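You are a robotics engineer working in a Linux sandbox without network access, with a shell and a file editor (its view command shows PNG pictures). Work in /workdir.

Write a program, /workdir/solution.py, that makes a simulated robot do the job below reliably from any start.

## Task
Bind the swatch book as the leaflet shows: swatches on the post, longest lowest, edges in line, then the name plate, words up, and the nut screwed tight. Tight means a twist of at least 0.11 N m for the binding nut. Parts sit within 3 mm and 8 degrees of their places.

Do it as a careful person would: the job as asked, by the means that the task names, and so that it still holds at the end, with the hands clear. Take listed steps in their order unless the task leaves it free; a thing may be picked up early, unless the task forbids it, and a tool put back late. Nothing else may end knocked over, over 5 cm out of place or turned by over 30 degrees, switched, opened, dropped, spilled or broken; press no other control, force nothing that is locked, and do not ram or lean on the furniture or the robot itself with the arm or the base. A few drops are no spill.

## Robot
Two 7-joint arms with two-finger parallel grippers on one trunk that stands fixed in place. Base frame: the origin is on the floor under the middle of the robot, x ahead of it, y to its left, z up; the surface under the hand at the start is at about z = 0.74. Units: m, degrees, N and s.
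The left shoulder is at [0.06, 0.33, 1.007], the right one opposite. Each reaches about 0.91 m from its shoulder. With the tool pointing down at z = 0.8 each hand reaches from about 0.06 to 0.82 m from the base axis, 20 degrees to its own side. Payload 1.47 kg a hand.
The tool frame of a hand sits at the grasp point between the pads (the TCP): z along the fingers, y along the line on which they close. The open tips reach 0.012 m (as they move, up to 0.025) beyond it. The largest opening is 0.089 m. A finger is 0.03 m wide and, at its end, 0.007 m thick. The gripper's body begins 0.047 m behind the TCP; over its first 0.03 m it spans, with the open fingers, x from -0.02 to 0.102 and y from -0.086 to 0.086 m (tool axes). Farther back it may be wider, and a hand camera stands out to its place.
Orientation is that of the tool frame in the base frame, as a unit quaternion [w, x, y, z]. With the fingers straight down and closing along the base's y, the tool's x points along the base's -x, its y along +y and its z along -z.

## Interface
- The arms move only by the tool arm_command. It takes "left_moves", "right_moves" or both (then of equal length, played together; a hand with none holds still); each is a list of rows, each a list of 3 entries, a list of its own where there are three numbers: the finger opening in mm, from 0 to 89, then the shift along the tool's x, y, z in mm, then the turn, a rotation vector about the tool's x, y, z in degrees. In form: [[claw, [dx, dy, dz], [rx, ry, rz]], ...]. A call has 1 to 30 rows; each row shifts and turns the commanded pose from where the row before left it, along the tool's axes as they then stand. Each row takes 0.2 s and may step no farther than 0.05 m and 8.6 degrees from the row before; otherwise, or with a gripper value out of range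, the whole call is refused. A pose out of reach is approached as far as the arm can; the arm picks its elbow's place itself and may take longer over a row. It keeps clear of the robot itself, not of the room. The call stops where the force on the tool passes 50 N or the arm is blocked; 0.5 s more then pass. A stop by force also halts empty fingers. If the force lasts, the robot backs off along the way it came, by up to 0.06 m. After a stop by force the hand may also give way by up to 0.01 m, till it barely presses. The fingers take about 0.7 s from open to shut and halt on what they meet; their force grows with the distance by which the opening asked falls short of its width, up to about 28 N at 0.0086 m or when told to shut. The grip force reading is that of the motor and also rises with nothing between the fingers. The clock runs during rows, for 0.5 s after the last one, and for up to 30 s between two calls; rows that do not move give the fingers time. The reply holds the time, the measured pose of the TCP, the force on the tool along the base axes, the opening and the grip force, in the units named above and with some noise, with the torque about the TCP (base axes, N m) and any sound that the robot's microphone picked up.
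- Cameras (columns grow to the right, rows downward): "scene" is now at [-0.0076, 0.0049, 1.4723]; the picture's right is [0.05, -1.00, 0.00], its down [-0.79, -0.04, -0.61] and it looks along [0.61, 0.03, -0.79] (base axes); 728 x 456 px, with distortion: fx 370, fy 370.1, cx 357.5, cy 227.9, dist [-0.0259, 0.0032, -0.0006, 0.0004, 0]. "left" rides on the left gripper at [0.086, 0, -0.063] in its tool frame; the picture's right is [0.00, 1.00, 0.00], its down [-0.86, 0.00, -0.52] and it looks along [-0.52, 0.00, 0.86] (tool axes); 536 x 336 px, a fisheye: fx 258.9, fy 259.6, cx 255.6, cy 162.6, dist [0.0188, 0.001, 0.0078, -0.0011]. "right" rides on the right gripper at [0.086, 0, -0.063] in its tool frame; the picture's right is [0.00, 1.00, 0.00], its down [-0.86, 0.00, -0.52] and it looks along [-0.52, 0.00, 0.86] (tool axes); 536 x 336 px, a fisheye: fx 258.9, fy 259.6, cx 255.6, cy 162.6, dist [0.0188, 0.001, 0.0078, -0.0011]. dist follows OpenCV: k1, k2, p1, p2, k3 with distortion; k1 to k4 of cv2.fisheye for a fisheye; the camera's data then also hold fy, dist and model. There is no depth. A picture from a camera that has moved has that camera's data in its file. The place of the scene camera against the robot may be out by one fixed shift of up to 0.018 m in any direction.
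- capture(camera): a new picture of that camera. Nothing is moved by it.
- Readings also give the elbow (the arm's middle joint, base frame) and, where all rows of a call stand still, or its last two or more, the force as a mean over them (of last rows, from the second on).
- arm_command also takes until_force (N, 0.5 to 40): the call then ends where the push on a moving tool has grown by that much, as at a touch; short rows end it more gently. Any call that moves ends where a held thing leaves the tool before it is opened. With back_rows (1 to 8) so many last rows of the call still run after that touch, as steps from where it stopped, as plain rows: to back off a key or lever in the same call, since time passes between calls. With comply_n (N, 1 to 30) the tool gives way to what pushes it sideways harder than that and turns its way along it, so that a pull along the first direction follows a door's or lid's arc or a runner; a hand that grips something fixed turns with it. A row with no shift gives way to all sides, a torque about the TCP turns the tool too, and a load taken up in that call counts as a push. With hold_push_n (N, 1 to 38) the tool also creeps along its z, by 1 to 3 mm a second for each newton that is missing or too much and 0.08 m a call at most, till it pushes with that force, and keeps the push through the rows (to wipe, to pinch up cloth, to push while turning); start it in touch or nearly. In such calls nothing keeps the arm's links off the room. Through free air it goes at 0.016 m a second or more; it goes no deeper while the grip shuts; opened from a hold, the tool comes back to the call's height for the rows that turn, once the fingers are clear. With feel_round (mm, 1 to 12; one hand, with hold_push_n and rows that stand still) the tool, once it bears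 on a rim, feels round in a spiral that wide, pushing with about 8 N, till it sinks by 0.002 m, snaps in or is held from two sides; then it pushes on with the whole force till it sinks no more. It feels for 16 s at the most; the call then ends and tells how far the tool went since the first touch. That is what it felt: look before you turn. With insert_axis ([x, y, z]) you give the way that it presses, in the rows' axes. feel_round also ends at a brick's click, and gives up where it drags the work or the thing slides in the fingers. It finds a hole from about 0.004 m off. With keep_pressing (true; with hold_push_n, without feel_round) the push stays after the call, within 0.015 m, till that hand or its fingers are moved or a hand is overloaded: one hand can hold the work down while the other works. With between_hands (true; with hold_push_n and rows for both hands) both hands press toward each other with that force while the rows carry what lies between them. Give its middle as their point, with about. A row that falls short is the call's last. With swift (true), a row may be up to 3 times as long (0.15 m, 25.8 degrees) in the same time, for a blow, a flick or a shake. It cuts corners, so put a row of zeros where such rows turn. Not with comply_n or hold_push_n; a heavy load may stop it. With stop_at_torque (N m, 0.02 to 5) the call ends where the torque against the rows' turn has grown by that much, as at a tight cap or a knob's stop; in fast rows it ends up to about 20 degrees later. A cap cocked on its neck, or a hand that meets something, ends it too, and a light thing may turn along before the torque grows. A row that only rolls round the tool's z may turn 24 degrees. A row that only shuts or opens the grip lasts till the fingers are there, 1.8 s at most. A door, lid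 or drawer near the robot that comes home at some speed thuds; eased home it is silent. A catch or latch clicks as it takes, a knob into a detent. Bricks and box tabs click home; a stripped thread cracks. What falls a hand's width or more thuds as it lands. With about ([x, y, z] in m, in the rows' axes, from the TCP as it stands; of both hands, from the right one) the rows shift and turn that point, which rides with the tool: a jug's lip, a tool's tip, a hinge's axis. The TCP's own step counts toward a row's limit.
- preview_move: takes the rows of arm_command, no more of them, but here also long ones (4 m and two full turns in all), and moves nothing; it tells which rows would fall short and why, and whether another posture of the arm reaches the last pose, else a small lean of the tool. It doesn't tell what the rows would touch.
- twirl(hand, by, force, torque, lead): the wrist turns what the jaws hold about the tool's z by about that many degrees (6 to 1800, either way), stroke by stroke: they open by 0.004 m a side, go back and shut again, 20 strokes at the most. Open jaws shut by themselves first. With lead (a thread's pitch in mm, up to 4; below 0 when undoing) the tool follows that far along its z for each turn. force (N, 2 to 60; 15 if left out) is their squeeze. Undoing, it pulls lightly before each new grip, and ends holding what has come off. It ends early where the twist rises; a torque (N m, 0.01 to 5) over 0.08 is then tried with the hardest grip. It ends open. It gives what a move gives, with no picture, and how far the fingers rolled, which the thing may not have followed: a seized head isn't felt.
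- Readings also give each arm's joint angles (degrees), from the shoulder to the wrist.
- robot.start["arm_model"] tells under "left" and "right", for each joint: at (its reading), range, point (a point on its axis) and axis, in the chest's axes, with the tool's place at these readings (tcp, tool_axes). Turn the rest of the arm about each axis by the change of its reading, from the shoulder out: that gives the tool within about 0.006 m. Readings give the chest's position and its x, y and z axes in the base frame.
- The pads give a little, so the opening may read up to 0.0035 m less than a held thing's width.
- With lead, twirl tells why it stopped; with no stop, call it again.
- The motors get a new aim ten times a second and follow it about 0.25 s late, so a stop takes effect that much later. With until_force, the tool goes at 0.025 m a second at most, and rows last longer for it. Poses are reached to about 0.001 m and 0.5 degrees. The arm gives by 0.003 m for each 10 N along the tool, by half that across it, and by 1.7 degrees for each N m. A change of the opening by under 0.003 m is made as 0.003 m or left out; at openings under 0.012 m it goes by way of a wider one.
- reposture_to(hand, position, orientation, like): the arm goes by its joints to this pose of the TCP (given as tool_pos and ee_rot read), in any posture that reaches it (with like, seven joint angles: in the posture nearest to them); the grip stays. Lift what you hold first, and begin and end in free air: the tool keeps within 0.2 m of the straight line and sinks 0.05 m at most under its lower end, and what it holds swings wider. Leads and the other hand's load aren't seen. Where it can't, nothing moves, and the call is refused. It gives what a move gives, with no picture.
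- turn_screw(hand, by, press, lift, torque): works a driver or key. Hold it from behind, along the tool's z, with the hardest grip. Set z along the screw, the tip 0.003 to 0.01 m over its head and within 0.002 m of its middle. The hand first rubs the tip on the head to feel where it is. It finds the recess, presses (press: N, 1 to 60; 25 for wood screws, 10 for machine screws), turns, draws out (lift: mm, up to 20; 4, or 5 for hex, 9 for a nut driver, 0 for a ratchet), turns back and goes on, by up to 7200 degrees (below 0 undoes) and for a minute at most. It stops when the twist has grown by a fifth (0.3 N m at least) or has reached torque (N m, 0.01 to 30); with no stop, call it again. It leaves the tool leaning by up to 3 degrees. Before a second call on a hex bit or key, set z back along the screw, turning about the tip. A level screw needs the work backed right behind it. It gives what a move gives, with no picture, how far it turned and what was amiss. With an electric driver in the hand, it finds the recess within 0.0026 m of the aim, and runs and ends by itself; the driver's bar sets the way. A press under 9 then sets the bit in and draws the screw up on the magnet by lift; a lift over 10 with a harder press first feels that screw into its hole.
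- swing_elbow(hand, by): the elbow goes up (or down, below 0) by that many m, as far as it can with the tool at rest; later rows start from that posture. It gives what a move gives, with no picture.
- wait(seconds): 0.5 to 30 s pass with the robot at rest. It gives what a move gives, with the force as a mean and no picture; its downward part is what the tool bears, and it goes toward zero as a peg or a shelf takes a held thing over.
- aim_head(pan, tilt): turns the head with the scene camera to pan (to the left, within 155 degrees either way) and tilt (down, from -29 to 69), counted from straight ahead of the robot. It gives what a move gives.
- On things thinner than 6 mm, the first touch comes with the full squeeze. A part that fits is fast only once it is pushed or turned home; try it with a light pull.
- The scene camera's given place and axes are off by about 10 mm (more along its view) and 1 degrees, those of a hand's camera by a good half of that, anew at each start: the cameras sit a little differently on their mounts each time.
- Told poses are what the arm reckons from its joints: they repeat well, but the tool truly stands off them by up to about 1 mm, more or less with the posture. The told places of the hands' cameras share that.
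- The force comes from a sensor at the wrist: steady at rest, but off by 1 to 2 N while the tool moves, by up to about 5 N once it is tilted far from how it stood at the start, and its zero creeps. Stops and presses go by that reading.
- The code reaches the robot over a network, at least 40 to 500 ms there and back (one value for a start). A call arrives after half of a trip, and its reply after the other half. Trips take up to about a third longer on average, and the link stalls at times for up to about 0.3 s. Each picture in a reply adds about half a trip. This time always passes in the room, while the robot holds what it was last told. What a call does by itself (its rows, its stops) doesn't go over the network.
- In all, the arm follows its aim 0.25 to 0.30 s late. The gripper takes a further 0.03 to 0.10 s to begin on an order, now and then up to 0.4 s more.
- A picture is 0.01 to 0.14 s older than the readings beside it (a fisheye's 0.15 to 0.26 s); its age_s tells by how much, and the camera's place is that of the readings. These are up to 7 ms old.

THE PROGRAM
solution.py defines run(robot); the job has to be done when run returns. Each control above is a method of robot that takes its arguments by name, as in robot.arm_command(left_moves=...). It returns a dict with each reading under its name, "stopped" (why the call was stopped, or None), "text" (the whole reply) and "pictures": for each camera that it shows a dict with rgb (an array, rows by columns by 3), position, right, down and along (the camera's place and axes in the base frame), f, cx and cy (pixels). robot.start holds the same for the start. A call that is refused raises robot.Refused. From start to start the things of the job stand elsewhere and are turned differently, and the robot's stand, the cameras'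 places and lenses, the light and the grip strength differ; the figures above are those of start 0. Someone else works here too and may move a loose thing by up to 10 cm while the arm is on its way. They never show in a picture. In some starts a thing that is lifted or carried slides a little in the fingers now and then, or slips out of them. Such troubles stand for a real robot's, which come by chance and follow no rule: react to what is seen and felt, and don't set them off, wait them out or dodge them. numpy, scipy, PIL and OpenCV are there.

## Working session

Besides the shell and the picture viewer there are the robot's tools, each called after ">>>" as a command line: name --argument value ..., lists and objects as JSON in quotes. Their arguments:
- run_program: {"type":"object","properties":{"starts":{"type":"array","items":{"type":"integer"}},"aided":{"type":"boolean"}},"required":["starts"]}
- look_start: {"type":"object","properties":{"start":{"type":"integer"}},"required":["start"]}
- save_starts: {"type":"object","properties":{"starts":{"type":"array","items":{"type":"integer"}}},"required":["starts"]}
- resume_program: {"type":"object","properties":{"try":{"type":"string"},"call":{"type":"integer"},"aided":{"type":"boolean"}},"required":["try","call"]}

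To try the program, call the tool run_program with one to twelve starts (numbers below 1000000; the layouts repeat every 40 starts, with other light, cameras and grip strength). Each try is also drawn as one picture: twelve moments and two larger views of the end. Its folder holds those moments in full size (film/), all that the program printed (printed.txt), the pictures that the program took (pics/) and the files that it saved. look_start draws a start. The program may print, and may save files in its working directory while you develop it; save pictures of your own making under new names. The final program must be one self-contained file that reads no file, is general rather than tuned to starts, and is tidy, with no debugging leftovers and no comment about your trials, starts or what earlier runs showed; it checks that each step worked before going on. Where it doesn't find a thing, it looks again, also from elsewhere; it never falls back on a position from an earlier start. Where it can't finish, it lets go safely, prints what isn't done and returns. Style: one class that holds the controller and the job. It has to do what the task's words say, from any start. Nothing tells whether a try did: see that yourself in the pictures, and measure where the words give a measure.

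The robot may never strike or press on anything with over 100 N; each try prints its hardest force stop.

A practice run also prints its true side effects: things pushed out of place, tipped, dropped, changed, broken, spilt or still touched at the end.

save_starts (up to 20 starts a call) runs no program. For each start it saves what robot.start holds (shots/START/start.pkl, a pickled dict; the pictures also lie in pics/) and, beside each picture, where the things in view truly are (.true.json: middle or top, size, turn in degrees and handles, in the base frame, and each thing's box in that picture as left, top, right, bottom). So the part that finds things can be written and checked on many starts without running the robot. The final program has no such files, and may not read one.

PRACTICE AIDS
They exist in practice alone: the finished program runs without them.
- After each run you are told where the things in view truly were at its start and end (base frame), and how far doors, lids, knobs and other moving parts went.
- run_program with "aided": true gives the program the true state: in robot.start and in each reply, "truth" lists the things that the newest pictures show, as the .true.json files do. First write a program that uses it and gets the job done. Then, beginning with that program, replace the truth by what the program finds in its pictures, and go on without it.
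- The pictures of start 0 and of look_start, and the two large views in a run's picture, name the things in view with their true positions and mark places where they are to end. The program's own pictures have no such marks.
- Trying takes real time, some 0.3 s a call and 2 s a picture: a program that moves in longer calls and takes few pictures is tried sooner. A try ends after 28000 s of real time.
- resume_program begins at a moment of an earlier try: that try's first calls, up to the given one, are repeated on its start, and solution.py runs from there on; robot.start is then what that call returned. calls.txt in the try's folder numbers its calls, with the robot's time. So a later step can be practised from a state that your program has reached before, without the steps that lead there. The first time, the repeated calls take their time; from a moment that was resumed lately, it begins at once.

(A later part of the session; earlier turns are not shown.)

View /workdir/v/hull.png

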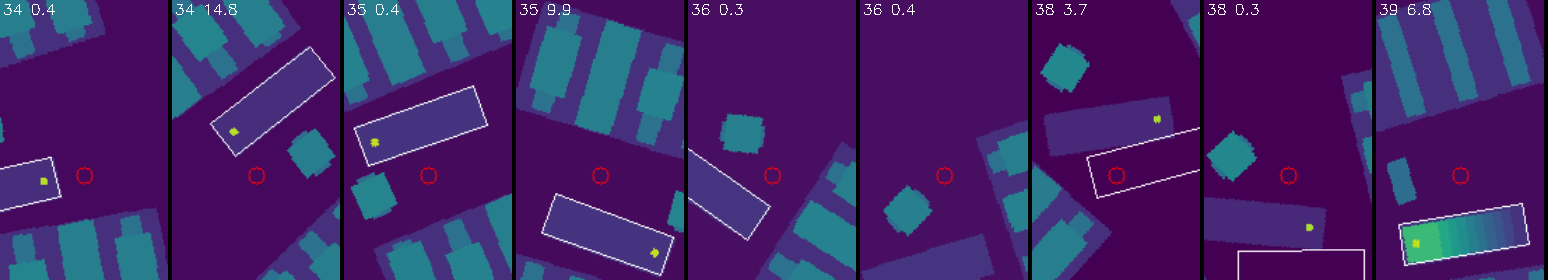

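```bash
cd /workdir && ls && wc -l src/* && cat src/10_head.py
```

```text
__pycache__
ba.py
ba2.py
base.py
col.py
core.py
dev.py
dl.sh
e1.py
ed.py
eng.py
feas.py
final.sh
lay.py
lg.sh
mk.sh
mont.py
odd.sh
off.py
orth.py
p1.py
p2.py
p3.py
pics
r1.py
r2.py
r3.py
r4.py
r_drop.py
r_flip.py
res.py
runs
shots
solution.py
src
start0
sum.sh
t_book.py
t_col.py
t_find.py
t_grasp.py
t_hard.py
t_hull.py
t_layer.py
t_line.py
t_on.py
t_place.py
t_shove.py
t_shove2.py
t_sight.py
t_stat.py
t_stock.py
t_stock2.py
t_up.py
t_votes.py
t_words.py
truth.py
v
x_flip.py
x_lean.py
x_tw.py
  219 src/10_head.py
  169 src/20_arm.py
  359 src/30_eye.py
  271 src/40_survey.py
  545 src/50_job.py
 1563 total
"""Bind the leather swatch book: swatches on the post, longest lowest, then name plate and nut.

All lengths are in m and all angles in degrees. A pose is a 4 x 4 matrix in the base frame.
A part's own frame lies on its top face in the middle of its hole (the board's: at the foot
of its post), with x toward the near end and z up. The direction of x is its heading.
"""
import itertools
from contextlib import suppress
from types import SimpleNamespace as Record

import cv2
import numpy as np
from scipy import ndimage
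from scipy.spatial.transform import Rotation


def shape(name, length, colour, width=0.05, thick=0.0029, end=0.016, corner=0.006,
          hole=0.0067, top=0.0198, grip=0.025, shiny=False):
    """A flat part. end and grip: from its hole to its near end and back to where it is gripped;
    top: its height where it is laid out."""
    return Record(name=name, length=length, colour=np.array(colour, float), width=width, thick=thick,
                  end=end, corner=corner, hole=hole, top=top, grip=grip, shiny=shiny)


SWATCHES = [
    shape("black swatch", 0.154, (52, 52, 52)),
    shape("brown swatch", 0.141, (106, 76, 58)),
    shape("red swatch", 0.128, (136, 55, 54)),
    shape("blue swatch", 0.115, (62, 79, 115)),
    shape("green swatch", 0.102, (78, 105, 78)),
    shape("orange swatch", 0.089, (183, 104, 50)),
    shape("tan swatch", 0.076, (175, 150, 110)),
    shape("white swatch", 0.063, (203, 196, 179)),
]
PLATE = shape("name plate", 0.049, (177, 179, 174), thick=0.004, grip=0.015, shiny=True)
NUT = shape("binding nut", 0.0245, (150, 117, 52), width=0.0245, thick=0.0127, end=0.01225,
            corner=0.01225, hole=0.0062, top=0.0127, grip=0, shiny=True)
WHEEL = 0.009            # the nut's thickness without its boss
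BOARD = shape("back board", 0.179, (105, 81, 61), width=0.058, thick=0.005, end=0.02,
              hole=0, top=0.005, grip=0.045)
LABEL = shape("label", 0.014, (215, 210, 190), width=0.047, thick=0, end=-0.143, corner=0.001, hole=0)
POST = Record(top=0.044, pitch=0.001, colour=np.array((190, 150, 60.0)))
REST = shape("share of a swatch rest", 0.157, (0, 0, 0), width=0.08, end=0.0785, top=0.005)
RAIL = shape("rail under a swatch", 0.144, (0, 0, 0), width=0.026, end=0.072, top=0.017)
BLOCK = shape("block under the plate", 0.06, (0, 0, 0), width=0.026, end=0.03, top=0.016)
LAYERS = SWATCHES + [PLATE]
PARTS = LAYERS + [NUT, BOARD]
TIGHT = 0.11             # N m
ALLOWED = Record(shift=0.003, turn=8)
MAP = Record(corner=(0.1, -0.6), cell=0.002, size=(450, 600))

HANDS = {"left": 1, "right": -1}
# How far the finger tips stand beyond the TCP, by the opening.
TIP_REACH = ((0, 0.023, 0.03, 0.05, 0.06, 0.07, 0.089),
             (0.0244, 0.0252, 0.025, 0.0229, 0.0212, 0.0189, 0.0124))
WIDE_OPEN = 0.089
CAMERA_TIP = (0.102, 0, -0.047)     # the hand's outermost point, in the tool frame
# Points all over the hand's body and camera, in the tool frame.
HULL = np.array([(x, y, z) for x, reach, z in ((-0.02, 0.086, -0.047), (-0.02, 0.086, -0.077), (-0.04, 0.05, -0.1),
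                                               (-0.04, 0.05, -0.13), (0.06, 0.04, -0.047), (0.102, 0.04, -0.047))
                 for y in np.linspace(-reach, reach, 15)])
CARRY_HEIGHT = 0.06      # of the finger tips over the table: clear of the post
FACE_DOWN = np.diag([1.0, -1, -1, 1])
STILL = np.zeros((2, 3))
# Where a hole is aimed, from the post's middle as it is seen, while it does not go on.
AIMS = 0.0008 * np.array([(0, 0), (0, 0), (1, 0), (-1, 0), (0, 1), (0, -1), (2, 0), (-2, 0)])


def frame(position=(0, 0, 0), turn=(0, 0, 0)):
    """The pose with this position and this rotation vector."""
    pose = np.eye(4)
    pose[:3, :3] = Rotation.from_rotvec(turn, degrees=True).as_matrix()
    pose[:3, 3] = position
    return pose


def level(position, heading):
    return frame(position, (0, 0, heading))


def apply(pose, points):
    return np.asarray(points) @ pose[:3, :3].T + pose[:3, 3]


def raised(pose, by):
    return frame((0, 0, by)) @ pose


def turn_of(pose):
    return Rotation.from_matrix(pose[:3, :3]).as_rotvec(degrees=True)


def split(pose):
    """The heading of an upright pose, and the rotation vector that tilts it."""
    axis = np.cross((0, 0, 1), pose[:3, 2])
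    tilt = np.degrees(axis * np.arccos(np.clip(pose[2, 2], -1, 1)) / (np.linalg.norm(axis) + 1e-12))
    x = frame(turn=-tilt)[:3, :3] @ pose[:3, 0]
    return np.degrees(np.arctan2(x[1], x[0])), tilt


def heading_of(pose):
    return split(pose)[0]


def tilt_of(pose):
    return np.linalg.norm(split(pose)[1])


def wrap(angle):
    return (angle + 180) % 360 - 180


def apart(a, b):
    """The distance of two poses, seen from above."""
    return np.linalg.norm(a[:2, 3] - b[:2, 3])


def middle(part, pose):
    return apply(pose, (part.end - part.length / 2, 0, 0))


def footprint(part, margin=0.0):
    """Points all over a part's top face, in its own frame."""
    xs = np.linspace(part.end - part.length - margin, part.end + margin, 2 + int(part.length / 0.015))
    return np.array([(x, y, 0) for x in xs for y in np.linspace(-1, 1, 5) * (part.width / 2 + margin)])


def centred(part, pose, change):
    """The pose after a change about the part's middle, in its own axes."""
    centre = frame((part.end - part.length / 2, 0, 0))
    return pose @ centre @ change @ np.linalg.inv(centre)


def finger_room(part, grip):
    """Points that the open fingers cover beside a part, so far behind its hole."""
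    return np.array([(x - grip, side * (part.width / 2 + y), 0)
                     for x in (-0.015, 0, 0.015) for y in (0.007, 0.015) for side in (1, -1)])


def tip_reach(opening):
    return np.interp(opening, *TIP_REACH)


def finger_tips(tool, opening):
    """The two inner corners of each finger's tip."""
    return apply(tool, [[(x, side * opening / 2, tip_reach(opening)) for x in (-0.015, 0.015)] for side in (1, -1)])


def soles(tool, width, margin=0.0005):
    """Points under the finger tips, all along their way from open to shut on this width."""
    return apply(tool, [(x * (0.015 + margin), side * (width / 2 + y), tip_reach(width + 2 * max(0, y - 0.007)))
                        for x in (-1, 0, 1) for y in (0, 0.007, 0.013 + margin) for side in (1, -1)])


def cells(points):
    """The rows and the columns of the map's cells under points."""
    index = np.clip(np.round((points[..., :2] - MAP.corner) / MAP.cell), 0, np.subtract(MAP.size, 1))
    return tuple(np.moveaxis(index.astype(np.int32), -1, 0))


def paint(image, points, value):
    """Fill the part of a map that these points span."""
    cv2.fillConvexPoly(image, cv2.convexHull(np.column_stack(cells(points)[::-1])), value)


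def distinct(part, found, least):
    """Of (score, pose) pairs, the best at each place that scores over least; best first."""
    kept = []
    for score, pose in sorted(found, key=lambda item: -item[0]):
        if score > least and all(np.linalg.norm((middle(part, pose) - middle(part, other))[:2]) > 0.01
                                 for _, other in kept):
            kept.append((score, pose))
    return kept


def layer_height(count):
    """Of the top of so many layers over the board's face."""
    return sum(part.thick for part in LAYERS[:count])


def nearest_hand(pose):
    return "left" if pose[1, 3] > 0 else "right"


def other_hand(hand):
    return "left" if hand == "right" else "right"


def adjust(errors, values, weight, scale, rounds=4):
    """Least squares that disregard errors far over scale, for values expected within about 1."""
    unit = np.eye(len(values))
    for _ in range(rounds):
        error = errors(values)
        slopes = np.column_stack([(errors(values + 1e-3 * step) - error) / 1e-3 for step in unit])
        trust = weight / (1 + (error / scale) ** 2)
        values = values - np.linalg.solve(slopes.T @ (trust[:, None] * slopes) + unit,
                                          slopes.T @ (trust * error) + values)
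    return values


class SwatchBookBinder:
    def __init__(self, robot):
        self.robot = robot
        self.state = robot.start
        self.arms = {hand: self.measure_arm(hand) for hand in HANDS}
        self.claw = {hand: self.opening(hand) for hand in HANDS}
        self.mount = {hand: self.told_mount(hand) for hand in HANDS}
        self.table = {hand: 0.74 for hand in HANDS}     # as each arm reckons it
        self.table_colour = {}
        self.fixtures = []                              # outlines of the rests, rails and block
        self.area = None                                # outline of the table's part that is in use
        self.far = 0.8                                  # its greatest x: the leaflet stands behind
        self.places = {}                                # part name -> pose where last seen
        self.homes = {}                                 # part name -> pose where it can be laid down
        self.held = {hand: None for hand in HANDS}
        self.book_place = None                          # where the board was found to lie well
        self.stacked = 0                                # parts on the post
        self.misses = []                                # tool poses of the grasps that failed
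```

```bash
cd /workdir && cat src/50_job.py
```

```text
    # -------------------------------------------------------------- handling

    def shape_grasp(self, hand, part, hold, follow, sideways, ground):
        """A grasp at a hold (a pose on the part's top face) that follows a share of the part's tilt.

        The tool leans as far as the reach asks, and only about the fingers' line unless sideways.
        The bites tell how far the tips get below the part's edges: with little, it rolls out.
        """
        pose, depth = self.places[part.name] @ hold, max(0.006, part.thick - 0.002)
        width = part.width if abs(hold[0, 0]) > 0.5 else part.length
        heading, tilt = split(pose)
        tool = frame(pose[:3, 3], follow * tilt) @ level((0, 0, tip_reach(width) - depth), heading) @ FACE_DOWN
        tool = self.within_reach(hand, tool, pose[:3, 3], None if sideways else tool[:3, 1])
        edges = apply(pose, [[(x, side * width / 2, 0) for x in (-0.015, 0.015)] for side in (-1, 1)])
        bites = np.sort((edges - finger_tips(tool, width))[..., 2]) @ (0.3, 0.7)
        lift = max(bites.min() - depth, (ground(soles(tool, width)) - soles(tool, width)[:, 2]).max())
        slant = tilt_of(FACE_DOWN @ np.linalg.inv(tool) @ pose)
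        hole_in_view = hold[0, 0] > 0.5 and -0.042 < hold[0, 3] < -0.012
        ready = slant < 2 if part is NUT else part is BOARD or (hole_in_view and slant < 15)
        return Record(hand=hand, tool=raised(tool, lift), hold=hold, width=width, bites=bites - lift,
                      slant=slant, ready=ready)

    def grasp_merit(self, part, grasp, goal, ground):
        """Bite counts most, then room and reach, at the goal too, and being ready for the post."""
        hand, tools = grasp.hand, [grasp.tool]
        if goal is not None:
            tools.append(goal @ np.linalg.inv(self.places[part.name]) @ grasp.tool)
        around = np.vstack([soles(tool, grasp.width, margin) for tool in tools for margin in (0.003, 0.009)])
        spare = min(self.spare_reach(hand, tool) for tool in tools)
        wrist = max(abs(wrap(heading_of(tool @ FACE_DOWN) - self.bearing(hand, tool))) for tool in tools)
        missed = sum(np.allclose(grasp.tool, tool, atol=0.1) and apart(grasp.tool, tool) < 0.008
                     for tool in self.misses)
        return (10 * min(*grasp.bites, 0.004) + 4 * min(max(grasp.bites), 0.006)
                - 0.03 * (ground(around) > around[:, 2] + 0.002).mean()
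                + min(0, spare) + 0.2 * min(0.03, spare) + 0.01 * spare + 0.006 * grasp.ready
                - 0.07 * np.linalg.norm(grasp.hold[:2, 3] + (part.grip, 0)) - 2e-4 * grasp.slant - 0.008 * missed
                - 0.1 * max(0, apply(grasp.tool, CAMERA_TIP)[0] - self.far)
                - 1e-5 * wrist - 1e-4 * max(0, wrist - 150))

    def choose_grasp(self, part, goal, hands):
        """The best way for one of these hands to take the part where it lies."""
        ground, grasps = self.ground(without=part), []
        if part is NUT:
            holds = [level((0, 0, 0), turn) for turn in range(0, 360, 15)]
        else:
            xs = np.arange(0.01, part.end - part.length + 0.005, -0.005)
            holds = [level((x, 0, 0), turn) for x in xs for turn in (0, 180)]
            if part.length < WIDE_OPEN - 0.012:
                ys = np.arange(-0.02, 0.021, 0.005)
                holds += [level((part.end - part.length / 2, y, 0), turn) for y in ys for turn in (90, -90)]
        follows = (1, 0.5, 0) if tilt_of(self.places[part.name]) > 3 else (1,)
        for hand, hold, follow, sideways in itertools.product(hands, holds, follows, (True, False)):
            with suppress(RuntimeError):
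                grasps.append(self.shape_grasp(hand, part, hold, follow, sideways, ground))
        if not grasps:
            raise RuntimeError(f"the {part.name} is out of reach")
        return max(grasps, key=lambda grasp: self.grasp_merit(part, grasp, goal, ground))

    def hover(self, hand, tool):
        """Bring the open hand over a pose, high enough to see what it is to take."""
        self.travel(hand, raised(tool, self.table[hand] + CARRY_HEIGHT + 0.025 - tool[2, 3]), still=3)

    def pick(self, part, goal=None):
        """Look at the part and take it up; returns the hand, or None if the part was not got."""
        grasp, expected = self.choose_grasp(part, goal, HANDS), self.places[part.name]
        hand = grasp.hand
        self.note("grasp", part.name, hand, "at", 1000 * grasp.hold[:2, 3], round(heading_of(grasp.hold)), "bites", 1000 * grasp.bites, "slant", round(grasp.slant), "tilt", round(tilt_of(grasp.tool @ FACE_DOWN)), grasp.ready)  #D
        if min(grasp.bites) < 0.0025 + 0.001 * len(self.misses) and self.shove(part, grasp):
            self.locate(part)
            return None
        self.set_claw(hand, grasp.width + 0.012)
        if part is BOARD:
            self.inspect(hand)
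        else:
            self.hover(hand, grasp.tool)
            if not self.see_again(self.look(hand), part):
                self.note("NOT FOUND", part.name)  #D
                self.locate(part)
                return None
        if apart(self.places[part.name], expected) > 0.015:
            self.note("MOVED", part.name)  #D
            return None
        grasp = self.choose_grasp(part, goal, [hand])
        self.set_claw(hand, grasp.width + 0.012)
        self.hover(hand, grasp.tool)
        self.lower(hand, self.tool(hand)[2, 3] - grasp.tool[2, 3])
        self.note("at pick", 1000 * (self.tool(hand) - grasp.tool)[:3, 3], 1000 * grasp.hold[:2, 3], round(heading_of(grasp.hold)), "bites", 1000 * grasp.bites)  #D
        if self.tool(hand)[2, 3] - grasp.tool[2, 3] < max(0.001, min(grasp.bites) - 0.003):
            self.grip(part, grasp, goal)
            if self.is_holding(hand) and self.rise(hand) and self.is_holding(hand):
                self.misses = []
                return hand
        self.note("PICK MISSED", part.name, self.opening(hand))  #D
        self.misses.append(grasp.tool)
        self.release(hand)
        self.locate(part)
        return None

    def grip(self, part, grasp, goal):
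        """Shut the fingers on the part, and note how it sits in them and how high to carry it."""
        hand, place = grasp.hand, self.places[part.name]
        self.set_claw(hand, grasp.width - 0.006)
        tool = self.tool(hand)
        pose = FACE_DOWN @ np.linalg.inv(tool) @ place
        turn = 0 if part is NUT else -heading_of(grasp.hold)     # the fingers square the part
        pose = FACE_DOWN @ frame(pose[:3, 3], split(pose)[1]) @ level((0, 0, 0), turn)
        height = CARRY_HEIGHT
        if goal is not None:        # the board is carried no higher than its way asks
            way = [apply(step @ pose, footprint(part, 0.005))
                   for step in self.path(hand, goal @ np.linalg.inv(pose), 0.01)]
            height = self.ground(without=part)(np.array(way)).max() - self.table[hand] + 0.007
        droop = tool[2, 3] - tip_reach(grasp.width) - apply(place, footprint(part))[:, 2].min() + part.thick
        self.held[hand] = Record(part=part, pose=pose, width=grasp.width, ready=grasp.ready,
                                 height=height + max(0, droop))
        self.note("gripped", part.name, self.opening(hand), self.state[hand + "_gripper_force"], 1000 * pose[:3, 3], self.state[hand + "_contact_force"], "height", self.held[hand].height)  #D

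    def pushes(self, part):
        """The free ways to push a part by an edge: the shut finger tips' start and the length.

        Each missed grasp makes the map less trusted: a part that fell may have shifted others.
        """
        pose, ground, doubt = self.places[part.name], self.ground(without=part), 0.002 * len(self.misses)
        centre = pose @ frame((part.end - part.length / 2, 0, 0))
        underside = apply(pose, footprint(part, -0.003)) - (0, 0, part.thick)
        for turn, length in itertools.product(range(0, 360, 90), (0.012, 0.025, 0.045, 0.07, 0.1)):
            way = level((0, 0, 0), heading_of(pose) + turn)[:3, 0] * length
            if ((ground(underside + way) > np.maximum(underside[:, 2] + 0.002 + 2 * doubt, ground(underside))).any()
                    or not self.area[:, 0].min() + 0.02 < centre[0, 3] + way[0] < self.far):
                continue
            for aside in (0, -0.012, 0.012):
                half = (part.width if turn % 180 else part.length) / 2
                edge = apply(centre @ level((0, 0, 0), turn), (-half, aside, 0))
                start = level(edge, heading_of(pose) + turn) @ frame((-0.012, 0, 0))
                swept = apply(start, [(x, y, 0) for x in np.arange(-0.009, length + 0.013, 0.003)
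                                      for y in (-0.017, 0, 0.017)])
                depth = edge[2] - ground(swept).max() - 0.0007
                if depth + doubt > 0.002:
                    yield raised(start, -np.clip(depth, 0.002, 0.008)), length
                    break

    def shove(self, part, grasp):
        """Push a part to where it offers a clearly better grasp than this; False if there is no such place."""
        pose, ground = self.places[part.name], self.ground(without=part)
        best, best_merit = None, self.grasp_merit(part, grasp, None, ground) + 0.008
        for start, length in list(self.pushes(part)):
            self.places[part.name] = frame(start[:3, 0] * length) @ pose
            with suppress(RuntimeError):
                merit = self.grasp_merit(part, self.choose_grasp(part, None, HANDS), None, ground) - 0.03 * length
                if merit > best_merit:
                    best, best_merit = (start, length), merit
        self.places[part.name] = pose
        self.note("SHOVE", part.name, best and (round(wrap(heading_of(best[0]) - heading_of(pose))), best[1], 1000 * best[0][:3, 3]), best_merit - self.grasp_merit(part, grasp, None, ground))  #D
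        if best is None:
            return False
        start, length = best
        hand, way = nearest_hand(start), start[:3, 0] * (length + 0.005)
        turn = min((90, -90), key=lambda turn: abs(wrap(heading_of(start) + turn - self.bearing(hand, start))))
        tool = self.within_reach(hand, start @ level((0, 0, tip_reach(0)), turn) @ FACE_DOWN, start[:3, 3])
        tool = raised(tool, start[2, 3] - finger_tips(tool, 0)[..., 2].min())
        self.set_claw(hand, 0)
        self.hover(hand, tool)
        if not self.lower(hand, self.tool(hand)[2, 3] - tool[2, 3]):
            self.shift(hand, (0, 0, 0.001))
        self.shift(hand, way, step=0.004, until_force=5)
        self.shift(hand, -0.003 * start[:3, 0])
        self.rise(hand)
        self.set_claw(hand, WIDE_OPEN)
        self.misses = []
        return True

    def release(self, hand):
        """Open the fingers a little and lift them off."""
        if held := self.held[hand]:
            pose = self.tool(hand) @ held.pose
            self.places[held.part.name] = level((*pose[:2, 3], self.table[hand] + held.part.top), heading_of(pose))
            self.set_claw(hand, held.width + 0.012)
            self.held[hand] = None
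        self.rise(hand)

    def put_back(self, hand):
        """Lay the held part down: the nut on a bare spot, any other at its home."""
        held = self.held[hand]
        pose = self.homes[held.part.name]
        if held.part is NUT:
            spots = self.spots()
            pose = level(spots[self.bareness(spots).argmax()] + (0, 0, self.table[hand] + NUT.top),
                         heading_of(self.tool(hand) @ held.pose))
        tool = pose @ np.linalg.inv(held.pose)
        lift = max(0.005, self.carrying_height(hand) - tool[2, 3])
        if self.is_holding(hand) and self.travel(hand, raised(tool, lift), still=1):
            self.lower(hand, lift + 0.002, force=2.5)
        self.release(hand)

    def see_held(self, view):
        """Measure how the part sits in the fingers, and mask it out; False if it does not show."""
        held, fingers = self.held[view.hand], view.tool @ FACE_DOWN
        depth = held.pose[2, 3]
        for side in (1, -1):
            self.hide(view, apply(fingers, [(x, side * y, -depth) for x in (0.012, -0.13) for y in (0.015, 0.04)]))

        def shown(pose):
            return self.support(view, held.part, pose, (0, 4, 4) if held.part is NUT else (0, 1, 3, 4, 4))

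        expected = view.tool @ held.pose
        pose = self.fit([view], held.part, expected, place=0.002, height=0.0005, tilt=0.3, turn=0)
        self.note("held", 1000 * (np.linalg.inv(expected) @ pose)[:3, 3], self.edge_support(view, held.part, pose))  #D
        if shown(pose) < 0.85:
            slides = [expected @ frame((x, 0, z)) for x in np.arange(-0.012, 0.013, 0.004) for z in (0.002, -0.002)]
            loose = max((self.fit([view], held.part, slid, place=0.003, height=0.003, tilt=4, turn=1)
                         for slid in slides), key=shown)
            self.note("SLID?", shown(pose), shown(loose), 1000 * (np.linalg.inv(view.tool) @ loose)[:3, 3], turn_of(np.linalg.inv(fingers) @ loose))  #D
            if shown(loose) > shown(pose) + 0.1:
                pose = loose
        good = shown(pose) > 0.55
        if good:
            held.pose = np.linalg.inv(view.tool) @ pose
        points = self.outline(held.part)[0]
        self.hide(view, apply(pose, np.vstack([points, points - (0, 0, held.part.thick)])))
        return good

    def is_boss_up(self, hand):
        """Whether the held nut shows, beside its hole, the dark wall of the boss that belongs underneath."""
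        view = self.look(hand)
        face = view.tool @ frame(self.held[hand].pose[:3, 3]) @ FACE_DOWN
        grid = 0.0005 * np.array([[(x, y, 0) for y in range(-14, 15)] for x in range(-14, 25)])
        light = self.tint(self.colours(view, apply(face, grid))[0])[..., 2]
        row, column = np.unravel_index(cv2.blur(light, (9, 9))[:19].argmin(), (19, 29))
        profile = light[row + 9:row + 21, max(0, column - 4):column + 5].mean(1)
        self.note("boss", row, column, profile)  #D
        return profile[:3].mean() - profile[5:].min() > 0.45

    def quarter_turns(self, hand, heading):
        """The tool's poses to take and to set down the nut: flat to on its rim, then on its rim to flat."""
        def tool(height, lean, along):
            centre = (*self.places[NUT.name][:2, 3], self.table[hand] + height)
            return (level(centre, heading) @ frame(turn=(0, -lean, 0)) @ FACE_DOWN
                    @ frame((along, 0, 0.003 - tip_reach(NUT.width))))

        return [(tool(WHEEL / 2, 65, 0.0125), tool(NUT.width / 2, -22, 0.0125)),
                (tool(NUT.width / 2, 65, 0.004), tool(NUT.thick - WHEEL / 2, -22, 0.004))]

    def turn_over(self):
        """Turn the nut over where it lies, leaning the hand whichever way leaves it most room."""
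        def margin(hand, heading):
            tools = [tool for pair in self.quarter_turns(hand, heading) for tool in pair]
            hull = np.vstack([apply(tool, HULL) for tool in tools])
            return min(*(hull[:, 2] - ground(hull)), *(self.spare_reach(hand, tool) - 0.02 for tool in tools))
< truncated lines 249-261 >
...e("take", 1000 * (self.tool(hand) - take)[:3, 3], self.state[hand + "_joint angles"])  #D
            self.set_claw(hand, NUT.width - 0.006)
            gripped = abs(self.opening(hand) - NUT.width) < 0.0025
            if gripped and self.shift(hand, (0, 0, 0.04)) and self.move(hand, raised(lay, 0.03), still=1):
                self.lower(hand, 0.031, force=2.5, step=0.003)
            self.note("lay", gripped, self.opening(hand), 1000 * (self.tool(hand) - lay)[:3, 3])  #D
            self.set_claw(hand, NUT.width + 0.012)
            self.rise(hand)
            if not gripped:
                return

    # -------------------------------------------------------------- stacking

    def inspect(self, hand):
        """Look at the book from above and note where it lies; returns the view."""
        for _ in range(4):
            book = self.places[BOARD.name]
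            view = self.look_at(hand, middle(BOARD, book), heading_of(book), 0.19)
            if self.see_again(view, BOARD):
                return view
            self.note("BOOK NOT FOUND")  #D
            self.locate(BOARD)
        raise RuntimeError("the book does not show clearly")

    def bring_book(self):
        """Move the board if the hands cannot both work on it where it lies."""
        for _ in range(10):
            if self.book_place is not None and apart(self.book_place, self.places[BOARD.name]) < 0.008:
                return
            goal = self.better_place()
            if goal is None:
                self.book_place = self.places[BOARD.name]
            elif hand := self.pick(BOARD, goal):
                self.homes[BOARD.name] = goal
                self.put_back(hand)
                self.inspect(hand)
        raise RuntimeError("the board could not be brought within reach")

    def thread(self, hand):
        """Put the held part's hole over the post and slide it down; False if it did not go on."""
        held, book = self.held[hand], self.places[BOARD.name]
        part, camera = held.part, self.mount[hand][:3, 3]
        heading, top = heading_of(book), np.array([*book[:2, 3], self.table[hand] + POST.top])
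        if part is NUT:     # any heading will do: take one that holds it over bare table, off the edge
            room, bearing = self.free_room(without=NUT), self.bearing(hand, book)
            heading = bearing + max(range(-120, 121, 20), key=lambda turn: min(
                0.04, room(apply(level(top, bearing + turn), (-camera[0], 0, 0)))) - 1e-4 * abs(turn))
        for aside in AIMS:
            above = 0.004 - camera[0], camera[1], self.carrying_height(hand) - top[2]
            lookout = level(top, heading) @ frame(above) @ FACE_DOWN
            if not self.travel(hand, self.within_reach(hand, lookout, apply(lookout, camera)), still=3):
                return False
            view = self.look(hand)
            if not self.see_held(view) or (top := self.find_post(view, top)) is None:
                return False
            hole = held.pose[:3, 3]
            hover = level(top, heading) @ frame((*aside, part.thick + 0.003)) @ np.linalg.inv(held.pose)
            if not self.settle(hand, hover, hole):
                return False
            self.note("hover", 1000 * (apply(self.tool(hand), hole) - top))  #D
            if not self.lower(hand, 0.007, step=0.001) and part is NUT and self.is_holding(hand):
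                self.send(hand, [STILL] * 3, hold_push_n=4, feel_round=3)
            depth = top[2] + part.thick - apply(self.tool(hand), hole)[2]
            self.note("through", 1000 * depth, 1000 * (apply(self.tool(hand), hole) - top), self.state[hand + "_contact_force"])  #D
            if depth > 0.003:
                self.slide_down(hand)
                return True
        return False

    def slide_down(self, hand):
        """Lower the threaded part till the finger tips near the stack, or the nut meets its thread."""
        part = self.held[hand].part
        if part is NUT:
            self.lower(hand, 0.003, step=0.001)
            return
        floor = self.table[hand] + BOARD.thick + layer_height(self.stacked) + 0.0007
        angles = np.radians(np.arange(0, 361, 45))
        circle = [(0, 0, 0), *((0.0007 * np.cos(a), 0.0007 * np.sin(a), 0.0005) for a in angles), (0, 0, 0.0005)]
        for _ in range(5):
            left = finger_tips(self.tool(hand), part.width)[..., 2].min() - floor
            if left < 0.001 or self.lower(hand, left, step=0.003) or not self.is_holding(hand):
                break
            # It has caught on the step under the thread: circling under a light push frees it.
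            self.send(hand, [(step, np.zeros(3)) for step in np.diff(circle, axis=0)])
        self.note("down", 1000 * (finger_tips(self.tool(hand), part.width)[..., 2].min() - floor), self.state[hand + "_contact_force"])  #D

    def is_on_post(self, view, part):
        """Whether the view shows the part on top of the stack, from beyond the post to its far end."""
        if part is NUT:
            return self.find_nut(view) is not None
        pose = raised(self.places[BOARD.name], layer_height(self.stacked + 1))
        if part is PLATE:
            return self.has_face_of(view, part, pose)
        far_end, before = part.end - part.length, PARTS[self.stacked - 1]
        lines = [[(x, y, 0) for y in (-0.015, -0.01, 0.01, 0.015)] for x in (0.008, far_end + 0.006, far_end - 0.007)]
        *ends, beyond = self.tint(np.median(self.colours(view, apply(pose, lines))[0], axis=1))
        change = self.tint(part.colour) - self.tint(before.colour)
        trusted = change * (1, 1, 0.08)     # the hand's shadow upsets the brightness
        shares = (ends - (self.tint(BOARD.colour) if before is BOARD else beyond)) @ trusted / (change @ trusted)
        self.note("layer", part.name, shares)  #D
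        return shares.min() > 0.35

    def lies_on_stack(self, part):
        """Whether the place where the part was last seen is its seat on the post."""
        pose = np.linalg.inv(self.places[BOARD.name]) @ self.places[part.name]
        gap = pose[2, 3] - part.thick - layer_height(self.stacked)
        seated = gap < 0.009 if part is NUT else gap < 0.002 and abs(heading_of(pose)) < 15
        return seated and np.linalg.norm(pose[:2, 3]) < 0.003

    def add(self, part):
        """Put the next part on the post, trying again till the camera shows it there."""
        for _ in range(15):
            self.bring_book()
            if not (hand := self.pick(part)):
                continue
            if not self.held[hand].ready:
                self.put_back(hand)
                continue
            if part is NUT and self.is_boss_up(hand):
                self.put_back(hand)
                self.locate(NUT)
                self.turn_over()
                continue
            threaded = self.thread(hand)
            self.note("threaded" if threaded else "THREAD FAILED", part.name, self.opening(hand))  #D
            if not threaded and self.is_holding(hand):
                self.put_back(hand)
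                self.inspect(hand)
                continue
            self.release(hand)
            if not (threaded and self.is_on_post(self.inspect(hand), part)):
                self.note("NOT ON POST", part.name)  #D
                self.locate(part)
                if not self.lies_on_stack(part):
                    continue
            self.stacked += 1
            return
        raise RuntimeError(f"the {part.name} did not go onto the post")

    # --------------------------------------------------------------- binding

    def square_up(self, hand):
        """Close the fingers on the sides of the stack, down on the board, which brings its edges in line."""
        width = SWATCHES[0].width
        tool = self.places[BOARD.name] @ frame((-0.02, 0, tip_reach(width) - 0.0003)) @ FACE_DOWN
        self.set_claw(hand, 0.08)
        self.travel(hand, raised(tool, self.carrying_height(hand) - tool[2, 3]))
        self.settle(hand, raised(tool, 0.04))
        if self.lower(hand, self.tool(hand)[2, 3] - tool[2, 3]):
            for _ in range(3):
                self.set_claw(hand, width - 0.004)
                on_board = self.opening(hand) > width + 0.003
                self.note("squared", self.opening(hand), 1000 * (self.tool(hand) - tool)[:3, 3], self.state[hand + "_contact_force"])  #D
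                self.set_claw(hand, 0.07)
                if not on_board:
                    break
                self.shift(hand, (0, 0, 0.0012), still=1)
        self.rise(hand)

    def steady(self, hand):
        """Press on the label with shut fingers, leaning away from the other arm; False if it is not felt."""
        label = apply(self.places[BOARD.name], (LABEL.end - 0.008, 0, 0))
        label[2] = self.table[hand] + BOARD.top
        tool = level(label, -70 * HANDS[hand]) @ frame(turn=(0, -35, 0)) @ FACE_DOWN @ frame((0.015, 0, -tip_reach(0)))
        tool = self.within_reach(hand, tool, label)
        self.set_claw(hand, 0)
        self.move(hand, raised(tool, 0.07), still=1)
        distance, angle = self.miss(hand, raised(tool, 0.07))
        way = self.tool(hand)[2, 3] - tool[2, 3] + 0.005
        touched = distance < 0.004 and angle < 3 and not self.lower(hand, way, step=0.003)
        self.note("steady", distance, angle, touched, 1000 * (self.tool(hand) - tool)[:3, 3], self.state[hand + "_joint angles"])  #D
        return touched and self.miss(hand, tool)[0] < 0.004 and self.send(
            hand, [STILL] * 3, hold_push_n=10, keep_pressing=True,
            insert_axis=(-self.tool(hand)[2, :3]).tolist())

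    def roll(self, hand, by, sink=0.0, **stops):
        """Turn the tool about its z, clockwise from above, sinking so far meanwhile; False if stopped."""
        count = int(abs(by) / 22) + 1
        return self.send(hand, [((0, 0, sink / count), (0, 0, by / count))] * count, **stops)

    def tighten(self, hand):
        """Turn the nut in small steps till it is well tight; returns the twist that two readings bear out."""
        zero, twists = self.state[hand + "_torque"][2], [0, 0]
        self.set_claw(hand, 0)
        while len(twists) < 18 and sorted(twists)[-2] < 1.8 * TIGHT:
            self.roll(hand, 6)
            twists.append(self.state[hand + "_torque"][2] - zero)
            if twists[-1] > 2.6 * TIGHT:
                self.note("twists", np.array(twists))  #D
                return twists[-1]
        self.note("twists", np.array(twists))  #D
        return sorted(twists)[-2]

    def screw(self, hand, helper):
        """Screw the nut down stroke by stroke while the other hand holds the board; returns the twist."""
        book = self.places[BOARD.name]
        bearing = self.bearing(hand, book)
        heading = bearing + wrap(heading_of(book) - bearing)
        first = min(heading + 115, bearing + 165)       # the camera keeps off the helper's side
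        stroke = first - max(heading - 115, bearing - 165)
        height = self.table[hand] + BOARD.thick + layer_height(len(LAYERS)) + 0.005 + tip_reach(NUT.width)
        self.set_claw(hand, NUT.width + 0.012)
        self.park(helper)
        self.travel(hand, level((*book[:2, 3], height + 0.035), first) @ FACE_DOWN)
        nut = self.find_nut(self.look(hand)) if self.steady(helper) else None
        if nut is None:
            return 0
        tool = level((*nut[:2, 3], height), first) @ FACE_DOWN
        if not (self.settle(hand, raised(tool, 0.02)) and self.lower(hand, 0.02)):
            return 0
        seated, twist = False, 0
        for _ in range(int(11 * 360 / stroke)):
            if seated:
                twist = self.tighten(hand)
                if twist > 1.15 * TIGHT:
                    break
                seated = False
            else:
                self.set_claw(hand, 0)
                if abs(self.opening(hand) - NUT.width) > 0.0025:
                    break
                seated = not self.roll(hand, stroke, 2 * POST.pitch * stroke / 360, stop_at_torque=0.08)
                self.note("stroke", seated, np.round(1000 * (self.tool(hand) - tool)[:3, 3], 1), self.state[hand + "_contact_force"], self.state[hand + "_torque"], self.state[helper + "_contact_force"], self.state[hand + "_joint angles"][6])  #D
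            self.set_claw(hand, NUT.width + 0.009)
            self.roll(hand, -((first - heading_of(self.tool(hand) @ FACE_DOWN) + 30) % 360 - 30))
            if self.miss(hand, tool)[0] > 0.001:
                self.move(hand, tool)
        self.set_claw(hand, NUT.width + 0.012)
        return twist

    def bind(self):
        """Square the stack and screw the nut tight; returns the twist."""
        twist, crooked = 0, []
        for _ in range(4):
            self.bring_book()
            helper = "left" if heading_of(self.places[BOARD.name]) < 0 else "right"
            hand = other_hand(helper)
            self.inspect(hand)
            for _ in range(3):
                self.square_up(hand)
                view = self.inspect(hand)
                if not self.crooked_layers(view, 0.4):
                    break
            if self.find_nut(view) is None:
                self.stacked = len(LAYERS)
                self.locate(NUT)
                self.add(NUT)
                continue
            twist = self.screw(hand, helper)
            self.rise(hand)
            self.park(helper)
            view = self.inspect(hand)
            nut = self.find_nut(view)
            crooked = self.crooked_layers(view, 0.9)
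            seat = self.places[BOARD.name][2, 3] + layer_height(len(LAYERS)) + NUT.thick
            self.note("bound", twist, nut is not None and nut[2, 3] - seat, crooked)  #D
            if twist > TIGHT and nut is not None and nut[2, 3] < seat + 0.004 and not crooked:
                return twist
        raise RuntimeError(f"twist {twist:.2f} N m, out of line: {', '.join(crooked) or 'none'}")

    def clear_hands(self):
        """Put down what is held and take both hands away from the work."""
        for hand in HANDS:
            try:
                if self.held[hand]:
                    self.put_back(hand)
                self.set_claw(hand, max(self.opening(hand) + 0.008, self.claw[hand]))
                self.park(hand)
            except (RuntimeError, self.robot.Refused) as trouble:
                print(f"The {hand} hand is not clear: {trouble}")

    def run(self):
        try:
            self.take_stock()
            for part in LAYERS + [NUT]:
                self.add(part)
            print(f"The book is bound; the nut bore a twist of {self.bind():.2f} N m.")
        except (RuntimeError, self.robot.Refused) as trouble:
            left = [f"{part.name} on the post" for part in PARTS[self.stacked:-1]] + ["edges in line, nut tight"]
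            print(f"Stopped: {trouble}. Not done: {', '.join(left)}.")
        self.clear_hands()


def run(robot):
    SwatchBookBinder(robot).run()
```

```bash
cd /workdir && sed -n 228,275p src/50_job.py; cat src/20_arm.py
```

```text
        row, column = np.unravel_index(cv2.blur(light, (9, 9))[:19].argmin(), (19, 29))
        profile = light[row + 9:row + 21, max(0, column - 4):column + 5].mean(1)
        self.note("boss", row, column, profile)  #D
        return profile[:3].mean() - profile[5:].min() > 0.45

    def quarter_turns(self, hand, heading):
        """The tool's poses to take and to set down the nut: flat to on its rim, then on its rim to flat."""
        def tool(height, lean, along):
            centre = (*self.places[NUT.name][:2, 3], self.table[hand] + height)
            return (level(centre, heading) @ frame(turn=(0, -lean, 0)) @ FACE_DOWN
                    @ frame((along, 0, 0.003 - tip_reach(NUT.width))))

        return [(tool(WHEEL / 2, 65, 0.0125), tool(NUT.width / 2, -22, 0.0125)),
                (tool(NUT.width / 2, 65, 0.004), tool(NUT.thick - WHEEL / 2, -22, 0.004))]

    def turn_over(self):
        """Turn the nut over where it lies, leaning the hand whichever way leaves it most room."""
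        def margin(hand, heading):
            tools = [tool for pair in self.quarter_turns(hand, heading) for tool in pair]
            hull = np.vstack([apply(tool, HULL) for tool in tools])
            return min(*(hull[:, 2] - ground(hull)), *(self.spare_reach(hand, tool) - 0.02 for tool in tools))

        ground, nut = self.ground(without=NUT), self.places[NUT.name]
        hand, heading = max(((hand, self.bearing(hand, nut) + side * turn) for hand in HANDS
                             for turn in range(60, 111, 10) for side in (1, -1)), key=lambda way: margin(*way))
        self.note("TURN OVER", hand, heading - self.bearing(hand, nut), margin(hand, heading))  #D
        upright = level(nut[:3, 3] + (0, 0, 0.15), heading) @ FACE_DOWN
        self.travel(hand, upright)
        self.reposture(hand, upright)
        for take, lay in self.quarter_turns(hand, heading):
            self.set_claw(hand, NUT.width + 0.012)
            self.travel(hand, raised(take, 0.07))
            self.lower(hand, self.tool(hand)[2, 3] - take[2, 3])
            self.note("take", 1000 * (self.tool(hand) - take)[:3, 3], self.state[hand + "_joint angles"])  #D
            self.set_claw(hand, NUT.width - 0.006)
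            gripped = abs(self.opening(hand) - NUT.width) < 0.0025
            if gripped and self.shift(hand, (0, 0, 0.04)) and self.move(hand, raised(lay, 0.03), still=1):
                self.lower(hand, 0.031, force=2.5, step=0.003)
            self.note("lay", gripped, self.opening(hand), 1000 * (self.tool(hand) - lay)[:3, 3])  #D
            self.set_claw(hand, NUT.width + 0.012)
            self.rise(hand)
            if not gripped:
                return

    # -------------------------------------------------------------- stacking

    def inspect(self, hand):
        """Look at the book from above and note where it lies; returns the view."""
    # ------------------------------------------------------------------ arms

    def measure_arm(self, hand):
        """The shoulder's place and the lengths that decide how far the hand reaches."""
        model = self.robot.start["arm_model"][hand]
        joints, tcp = np.array(model["point"]), np.array(model["tcp"])
        along = np.array(model["tool_axes"])[2]
        hand_length = (tcp - joints[5]) @ along
        return Record(
            shoulder=joints[1] + self.robot.start["chest position"],
            length=np.linalg.norm(joints[3] - joints[1]) + np.linalg.norm(joints[5] - joints[3]),
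            hand_length=hand_length,
            wrist_offset=np.linalg.norm(tcp - joints[5] - hand_length * along),
            wrist_sense=-np.sign(np.dot(model["axis"][6], along)))

    def tool(self, hand):
        pose = frame(self.state[hand + "_tool_pos"])
        pose[:3, :3] = Rotation.from_quat(np.roll(self.state[hand + "_ee_rot"], -1)).as_matrix()
        return pose

    def opening(self, hand):
        return self.state[hand + "_gripper_width"]

    def spare_reach(self, hand, tool):
        """How much farther than this pose the arm could stretch."""
        arm, along = self.arms[hand], tool[:3, 2]
        span = tool[:3, 3] - arm.hand_length * along - arm.shoulder
        across = np.linalg.norm(span - (span @ along) * along) - arm.wrist_offset
        return arm.length - np.hypot(across, span @ along)

    def bearing(self, hand, pose):
        """The direction from the shoulder to a pose, seen from above."""
        x, y = pose[:2, 3] - self.arms[hand].shoulder[:2]
        return np.degrees(np.arctan2(y, x))

    def within_reach(self, hand, tool, point, axis=None):
        """The tool leant about a point, and about an axis if given, till the arm reaches it."""
        outward = -level((0, 0, 0), self.bearing(hand, tool))[:3, 1]
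        axis = outward if axis is None else axis * np.copysign(1, axis @ outward)
        for lean in range(40):
            leant = frame(point, axis * lean) @ frame(-point) @ tool
            if self.spare_reach(hand, leant) > 0.012:
                return leant
        raise RuntimeError(f"the {hand} hand cannot reach {np.round(point, 2)}")

    def wrist_turn(self, hand, goal):
        """The change of heading to the goal, the way round that the wrist's range allows."""
        start, sense = self.tool(hand), self.arms[hand].wrist_sense
        turn = wrap(heading_of(goal @ FACE_DOWN) - heading_of(start @ FACE_DOWN))
        swing = wrap(self.bearing(hand, goal) - self.bearing(hand, start))
        wrist = self.state[hand + "_joint angles"][6] + sense * (turn - swing)
        if abs(wrist) > 180 and abs(turn - swing) > 5:
            turn -= 360 * sense * np.sign(wrist)
        return turn

    def send(self, hand, rows, **stops):
        """Play rows of (shift, turn); True if they ran to their end."""
        claw = float(min(89, 1000 * self.claw[hand]))
        rows = [[claw, [1000 * float(v) for v in shift], [float(v) for v in turn]]
                for shift, turn in rows]
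        for first in range(0, len(rows), 30):
            self.state = self.robot.arm_command(**{hand + "_moves": rows[first:first + 30]}, **stops)
            if self.state["stopped"]:
                return False
        return True

    def path(self, hand, goal, step):
        """The tool's poses on the straight way to the goal."""
        start = self.tool(hand)
        heading, tilt = split(start @ FACE_DOWN)
        turn, more_tilt = self.wrist_turn(hand, goal), split(goal @ FACE_DOWN)[1] - tilt
        way = goal[:3, 3] - start[:3, 3]
        count = int(max(np.linalg.norm(way) / step, np.hypot(turn, np.linalg.norm(more_tilt)) / 8)) + 1
        return [frame(start[:3, 3] + t * way, tilt + t * more_tilt)
                @ level((0, 0, 0), heading + t * turn) @ FACE_DOWN
                for t in np.linspace(0, 1, count + 1)]

    def move(self, hand, goal, step=0.035, still=0, **stops):
        """Go straight to the goal, then stand still for so many rows; False if stopped."""
        poses = self.path(hand, goal, step)
        steps = [np.linalg.inv(a) @ b for a, b in zip(poses, poses[1:])] + [np.eye(4)] * still
        return self.send(hand, [(s[:3, 3], turn_of(s)) for s in steps], **stops)

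    def shift(self, hand, way, step=0.035, still=0, **stops):
        """Shift the commanded pose by a vector in the base frame; False if stopped."""
        count = int(np.linalg.norm(way) / step) + 1
        part = self.tool(hand)[:3, :3].T @ way / count
        return self.send(hand, [(part, np.zeros(3))] * count + [STILL] * still, **stops)

    def set_claw(self, hand, opening):
        self.claw[hand] = opening
        return self.send(hand, [STILL] * 2)

    def miss(self, hand, goal):
        """How far the tool stands from the goal: distance and angle."""
        error = np.linalg.inv(goal) @ self.tool(hand)
        return np.linalg.norm(error[:3, 3]), np.linalg.norm(turn_of(error))

    def settle(self, hand, goal, point=(0, 0, 0)):
        """Come down to the goal, and again from a corrected place if a point of the tool misses.

        The joints' play stays the same only while the arm keeps moving the same way.
        """
        run_up = np.array([0, 0, 0.008])
        free = self.move(hand, raised(goal, run_up[2]))
        for attempt in range(4):
            free = free and self.shift(hand, -run_up, step=0.004, still=1)
            error = apply(goal, point) - apply(self.tool(hand), point)
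            if not free or np.linalg.norm(error[:2]) < 0.00045 or attempt == 3:
                return free
            free = self.shift(hand, run_up + 0.8 * error)

    def lower(self, hand, by, force=3, step=0.004):
        """Go straight down, gently; False if the hand or what it holds touched something."""
        return self.shift(hand, (0, 0, -by), step=step, until_force=force)

    def reposture(self, hand, goal):
        """Go to the goal by the joints, with the elbow up."""
        bearing, side = self.bearing(hand, goal), HANDS[hand]
        wrist = self.arms[hand].wrist_sense * wrap(heading_of(goal @ FACE_DOWN) - bearing)
        quaternion = np.roll(Rotation.from_matrix(goal[:3, :3]).as_quat(), 1)
        self.state = self.robot.reposture_to(
            hand=hand, position=goal[:3, 3].tolist(), orientation=quaternion.tolist(),
            like=[float(-side * bearing), 10, 0, 105, 0, 65, float(wrist)])

    def carrying_height(self, hand):
        """Of the TCP, so that the hand and what it holds pass over the things in their way."""
        over = self.held[hand].height if self.held[hand] else CARRY_HEIGHT
        return self.table[hand] + tip_reach(self.opening(hand)) + over

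    def rise(self, hand):
        """Lift the hand straight up to the carrying height."""
        short = self.carrying_height(hand) - self.tool(hand)[2, 3]
        return short < 0.003 or self.shift(hand, (0, 0, short), step=0.02)

    def travel(self, hand, goal, still=2):
        """Go to the goal over everything on the table; False if a held part slipped out."""
        other = other_hand(hand)
        if HANDS[other] * (self.tool(other)[1, 3] - goal[1, 3]) < 0.3:
            self.park(other)
        above = raised(goal, max(0, self.carrying_height(hand) - goal[2, 3]))
        ways = [above] if above[2, 3] - goal[2, 3] < 0.002 else [above, goal]
        free = self.rise(hand) and all(
            self.move(hand, pose, still=still * (pose is ways[-1])) for pose in ways)
        if not free and self.held[hand] and not self.is_holding(hand):
            return False
        distance, angle = self.miss(hand, goal)
        if distance > 0.005 or angle > 2:
            self.rise(hand)
            self.reposture(hand, raised(above, 0.05))
            self.move(hand, goal, still=still)
            distance, angle = self.miss(hand, goal)
            if distance > 0.005 or angle > 2:
                raise RuntimeError(f"the {hand} hand did not get to {np.round(goal[:3, 3], 3)}")
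        return True

    def park(self, hand):
        heading = heading_of(self.tool(hand) @ FACE_DOWN)
        goal = level((0.45, 0.46 * HANDS[hand], self.table[hand] + 0.2), np.clip(heading, -120, 120))
        self.rise(hand)
        self.move(hand, goal @ FACE_DOWN, step=0.045)
        if abs(self.state[hand + "_joint angles"][2]) > 30 and not self.held[hand]:
            self.reposture(hand, goal @ FACE_DOWN)

    def is_holding(self, hand):
        """Whether the fingers, asked to shut further, stand on the held part."""
        self.set_claw(hand, self.claw[hand])
        return abs(self.opening(hand) - self.held[hand].width) < 0.0025
```

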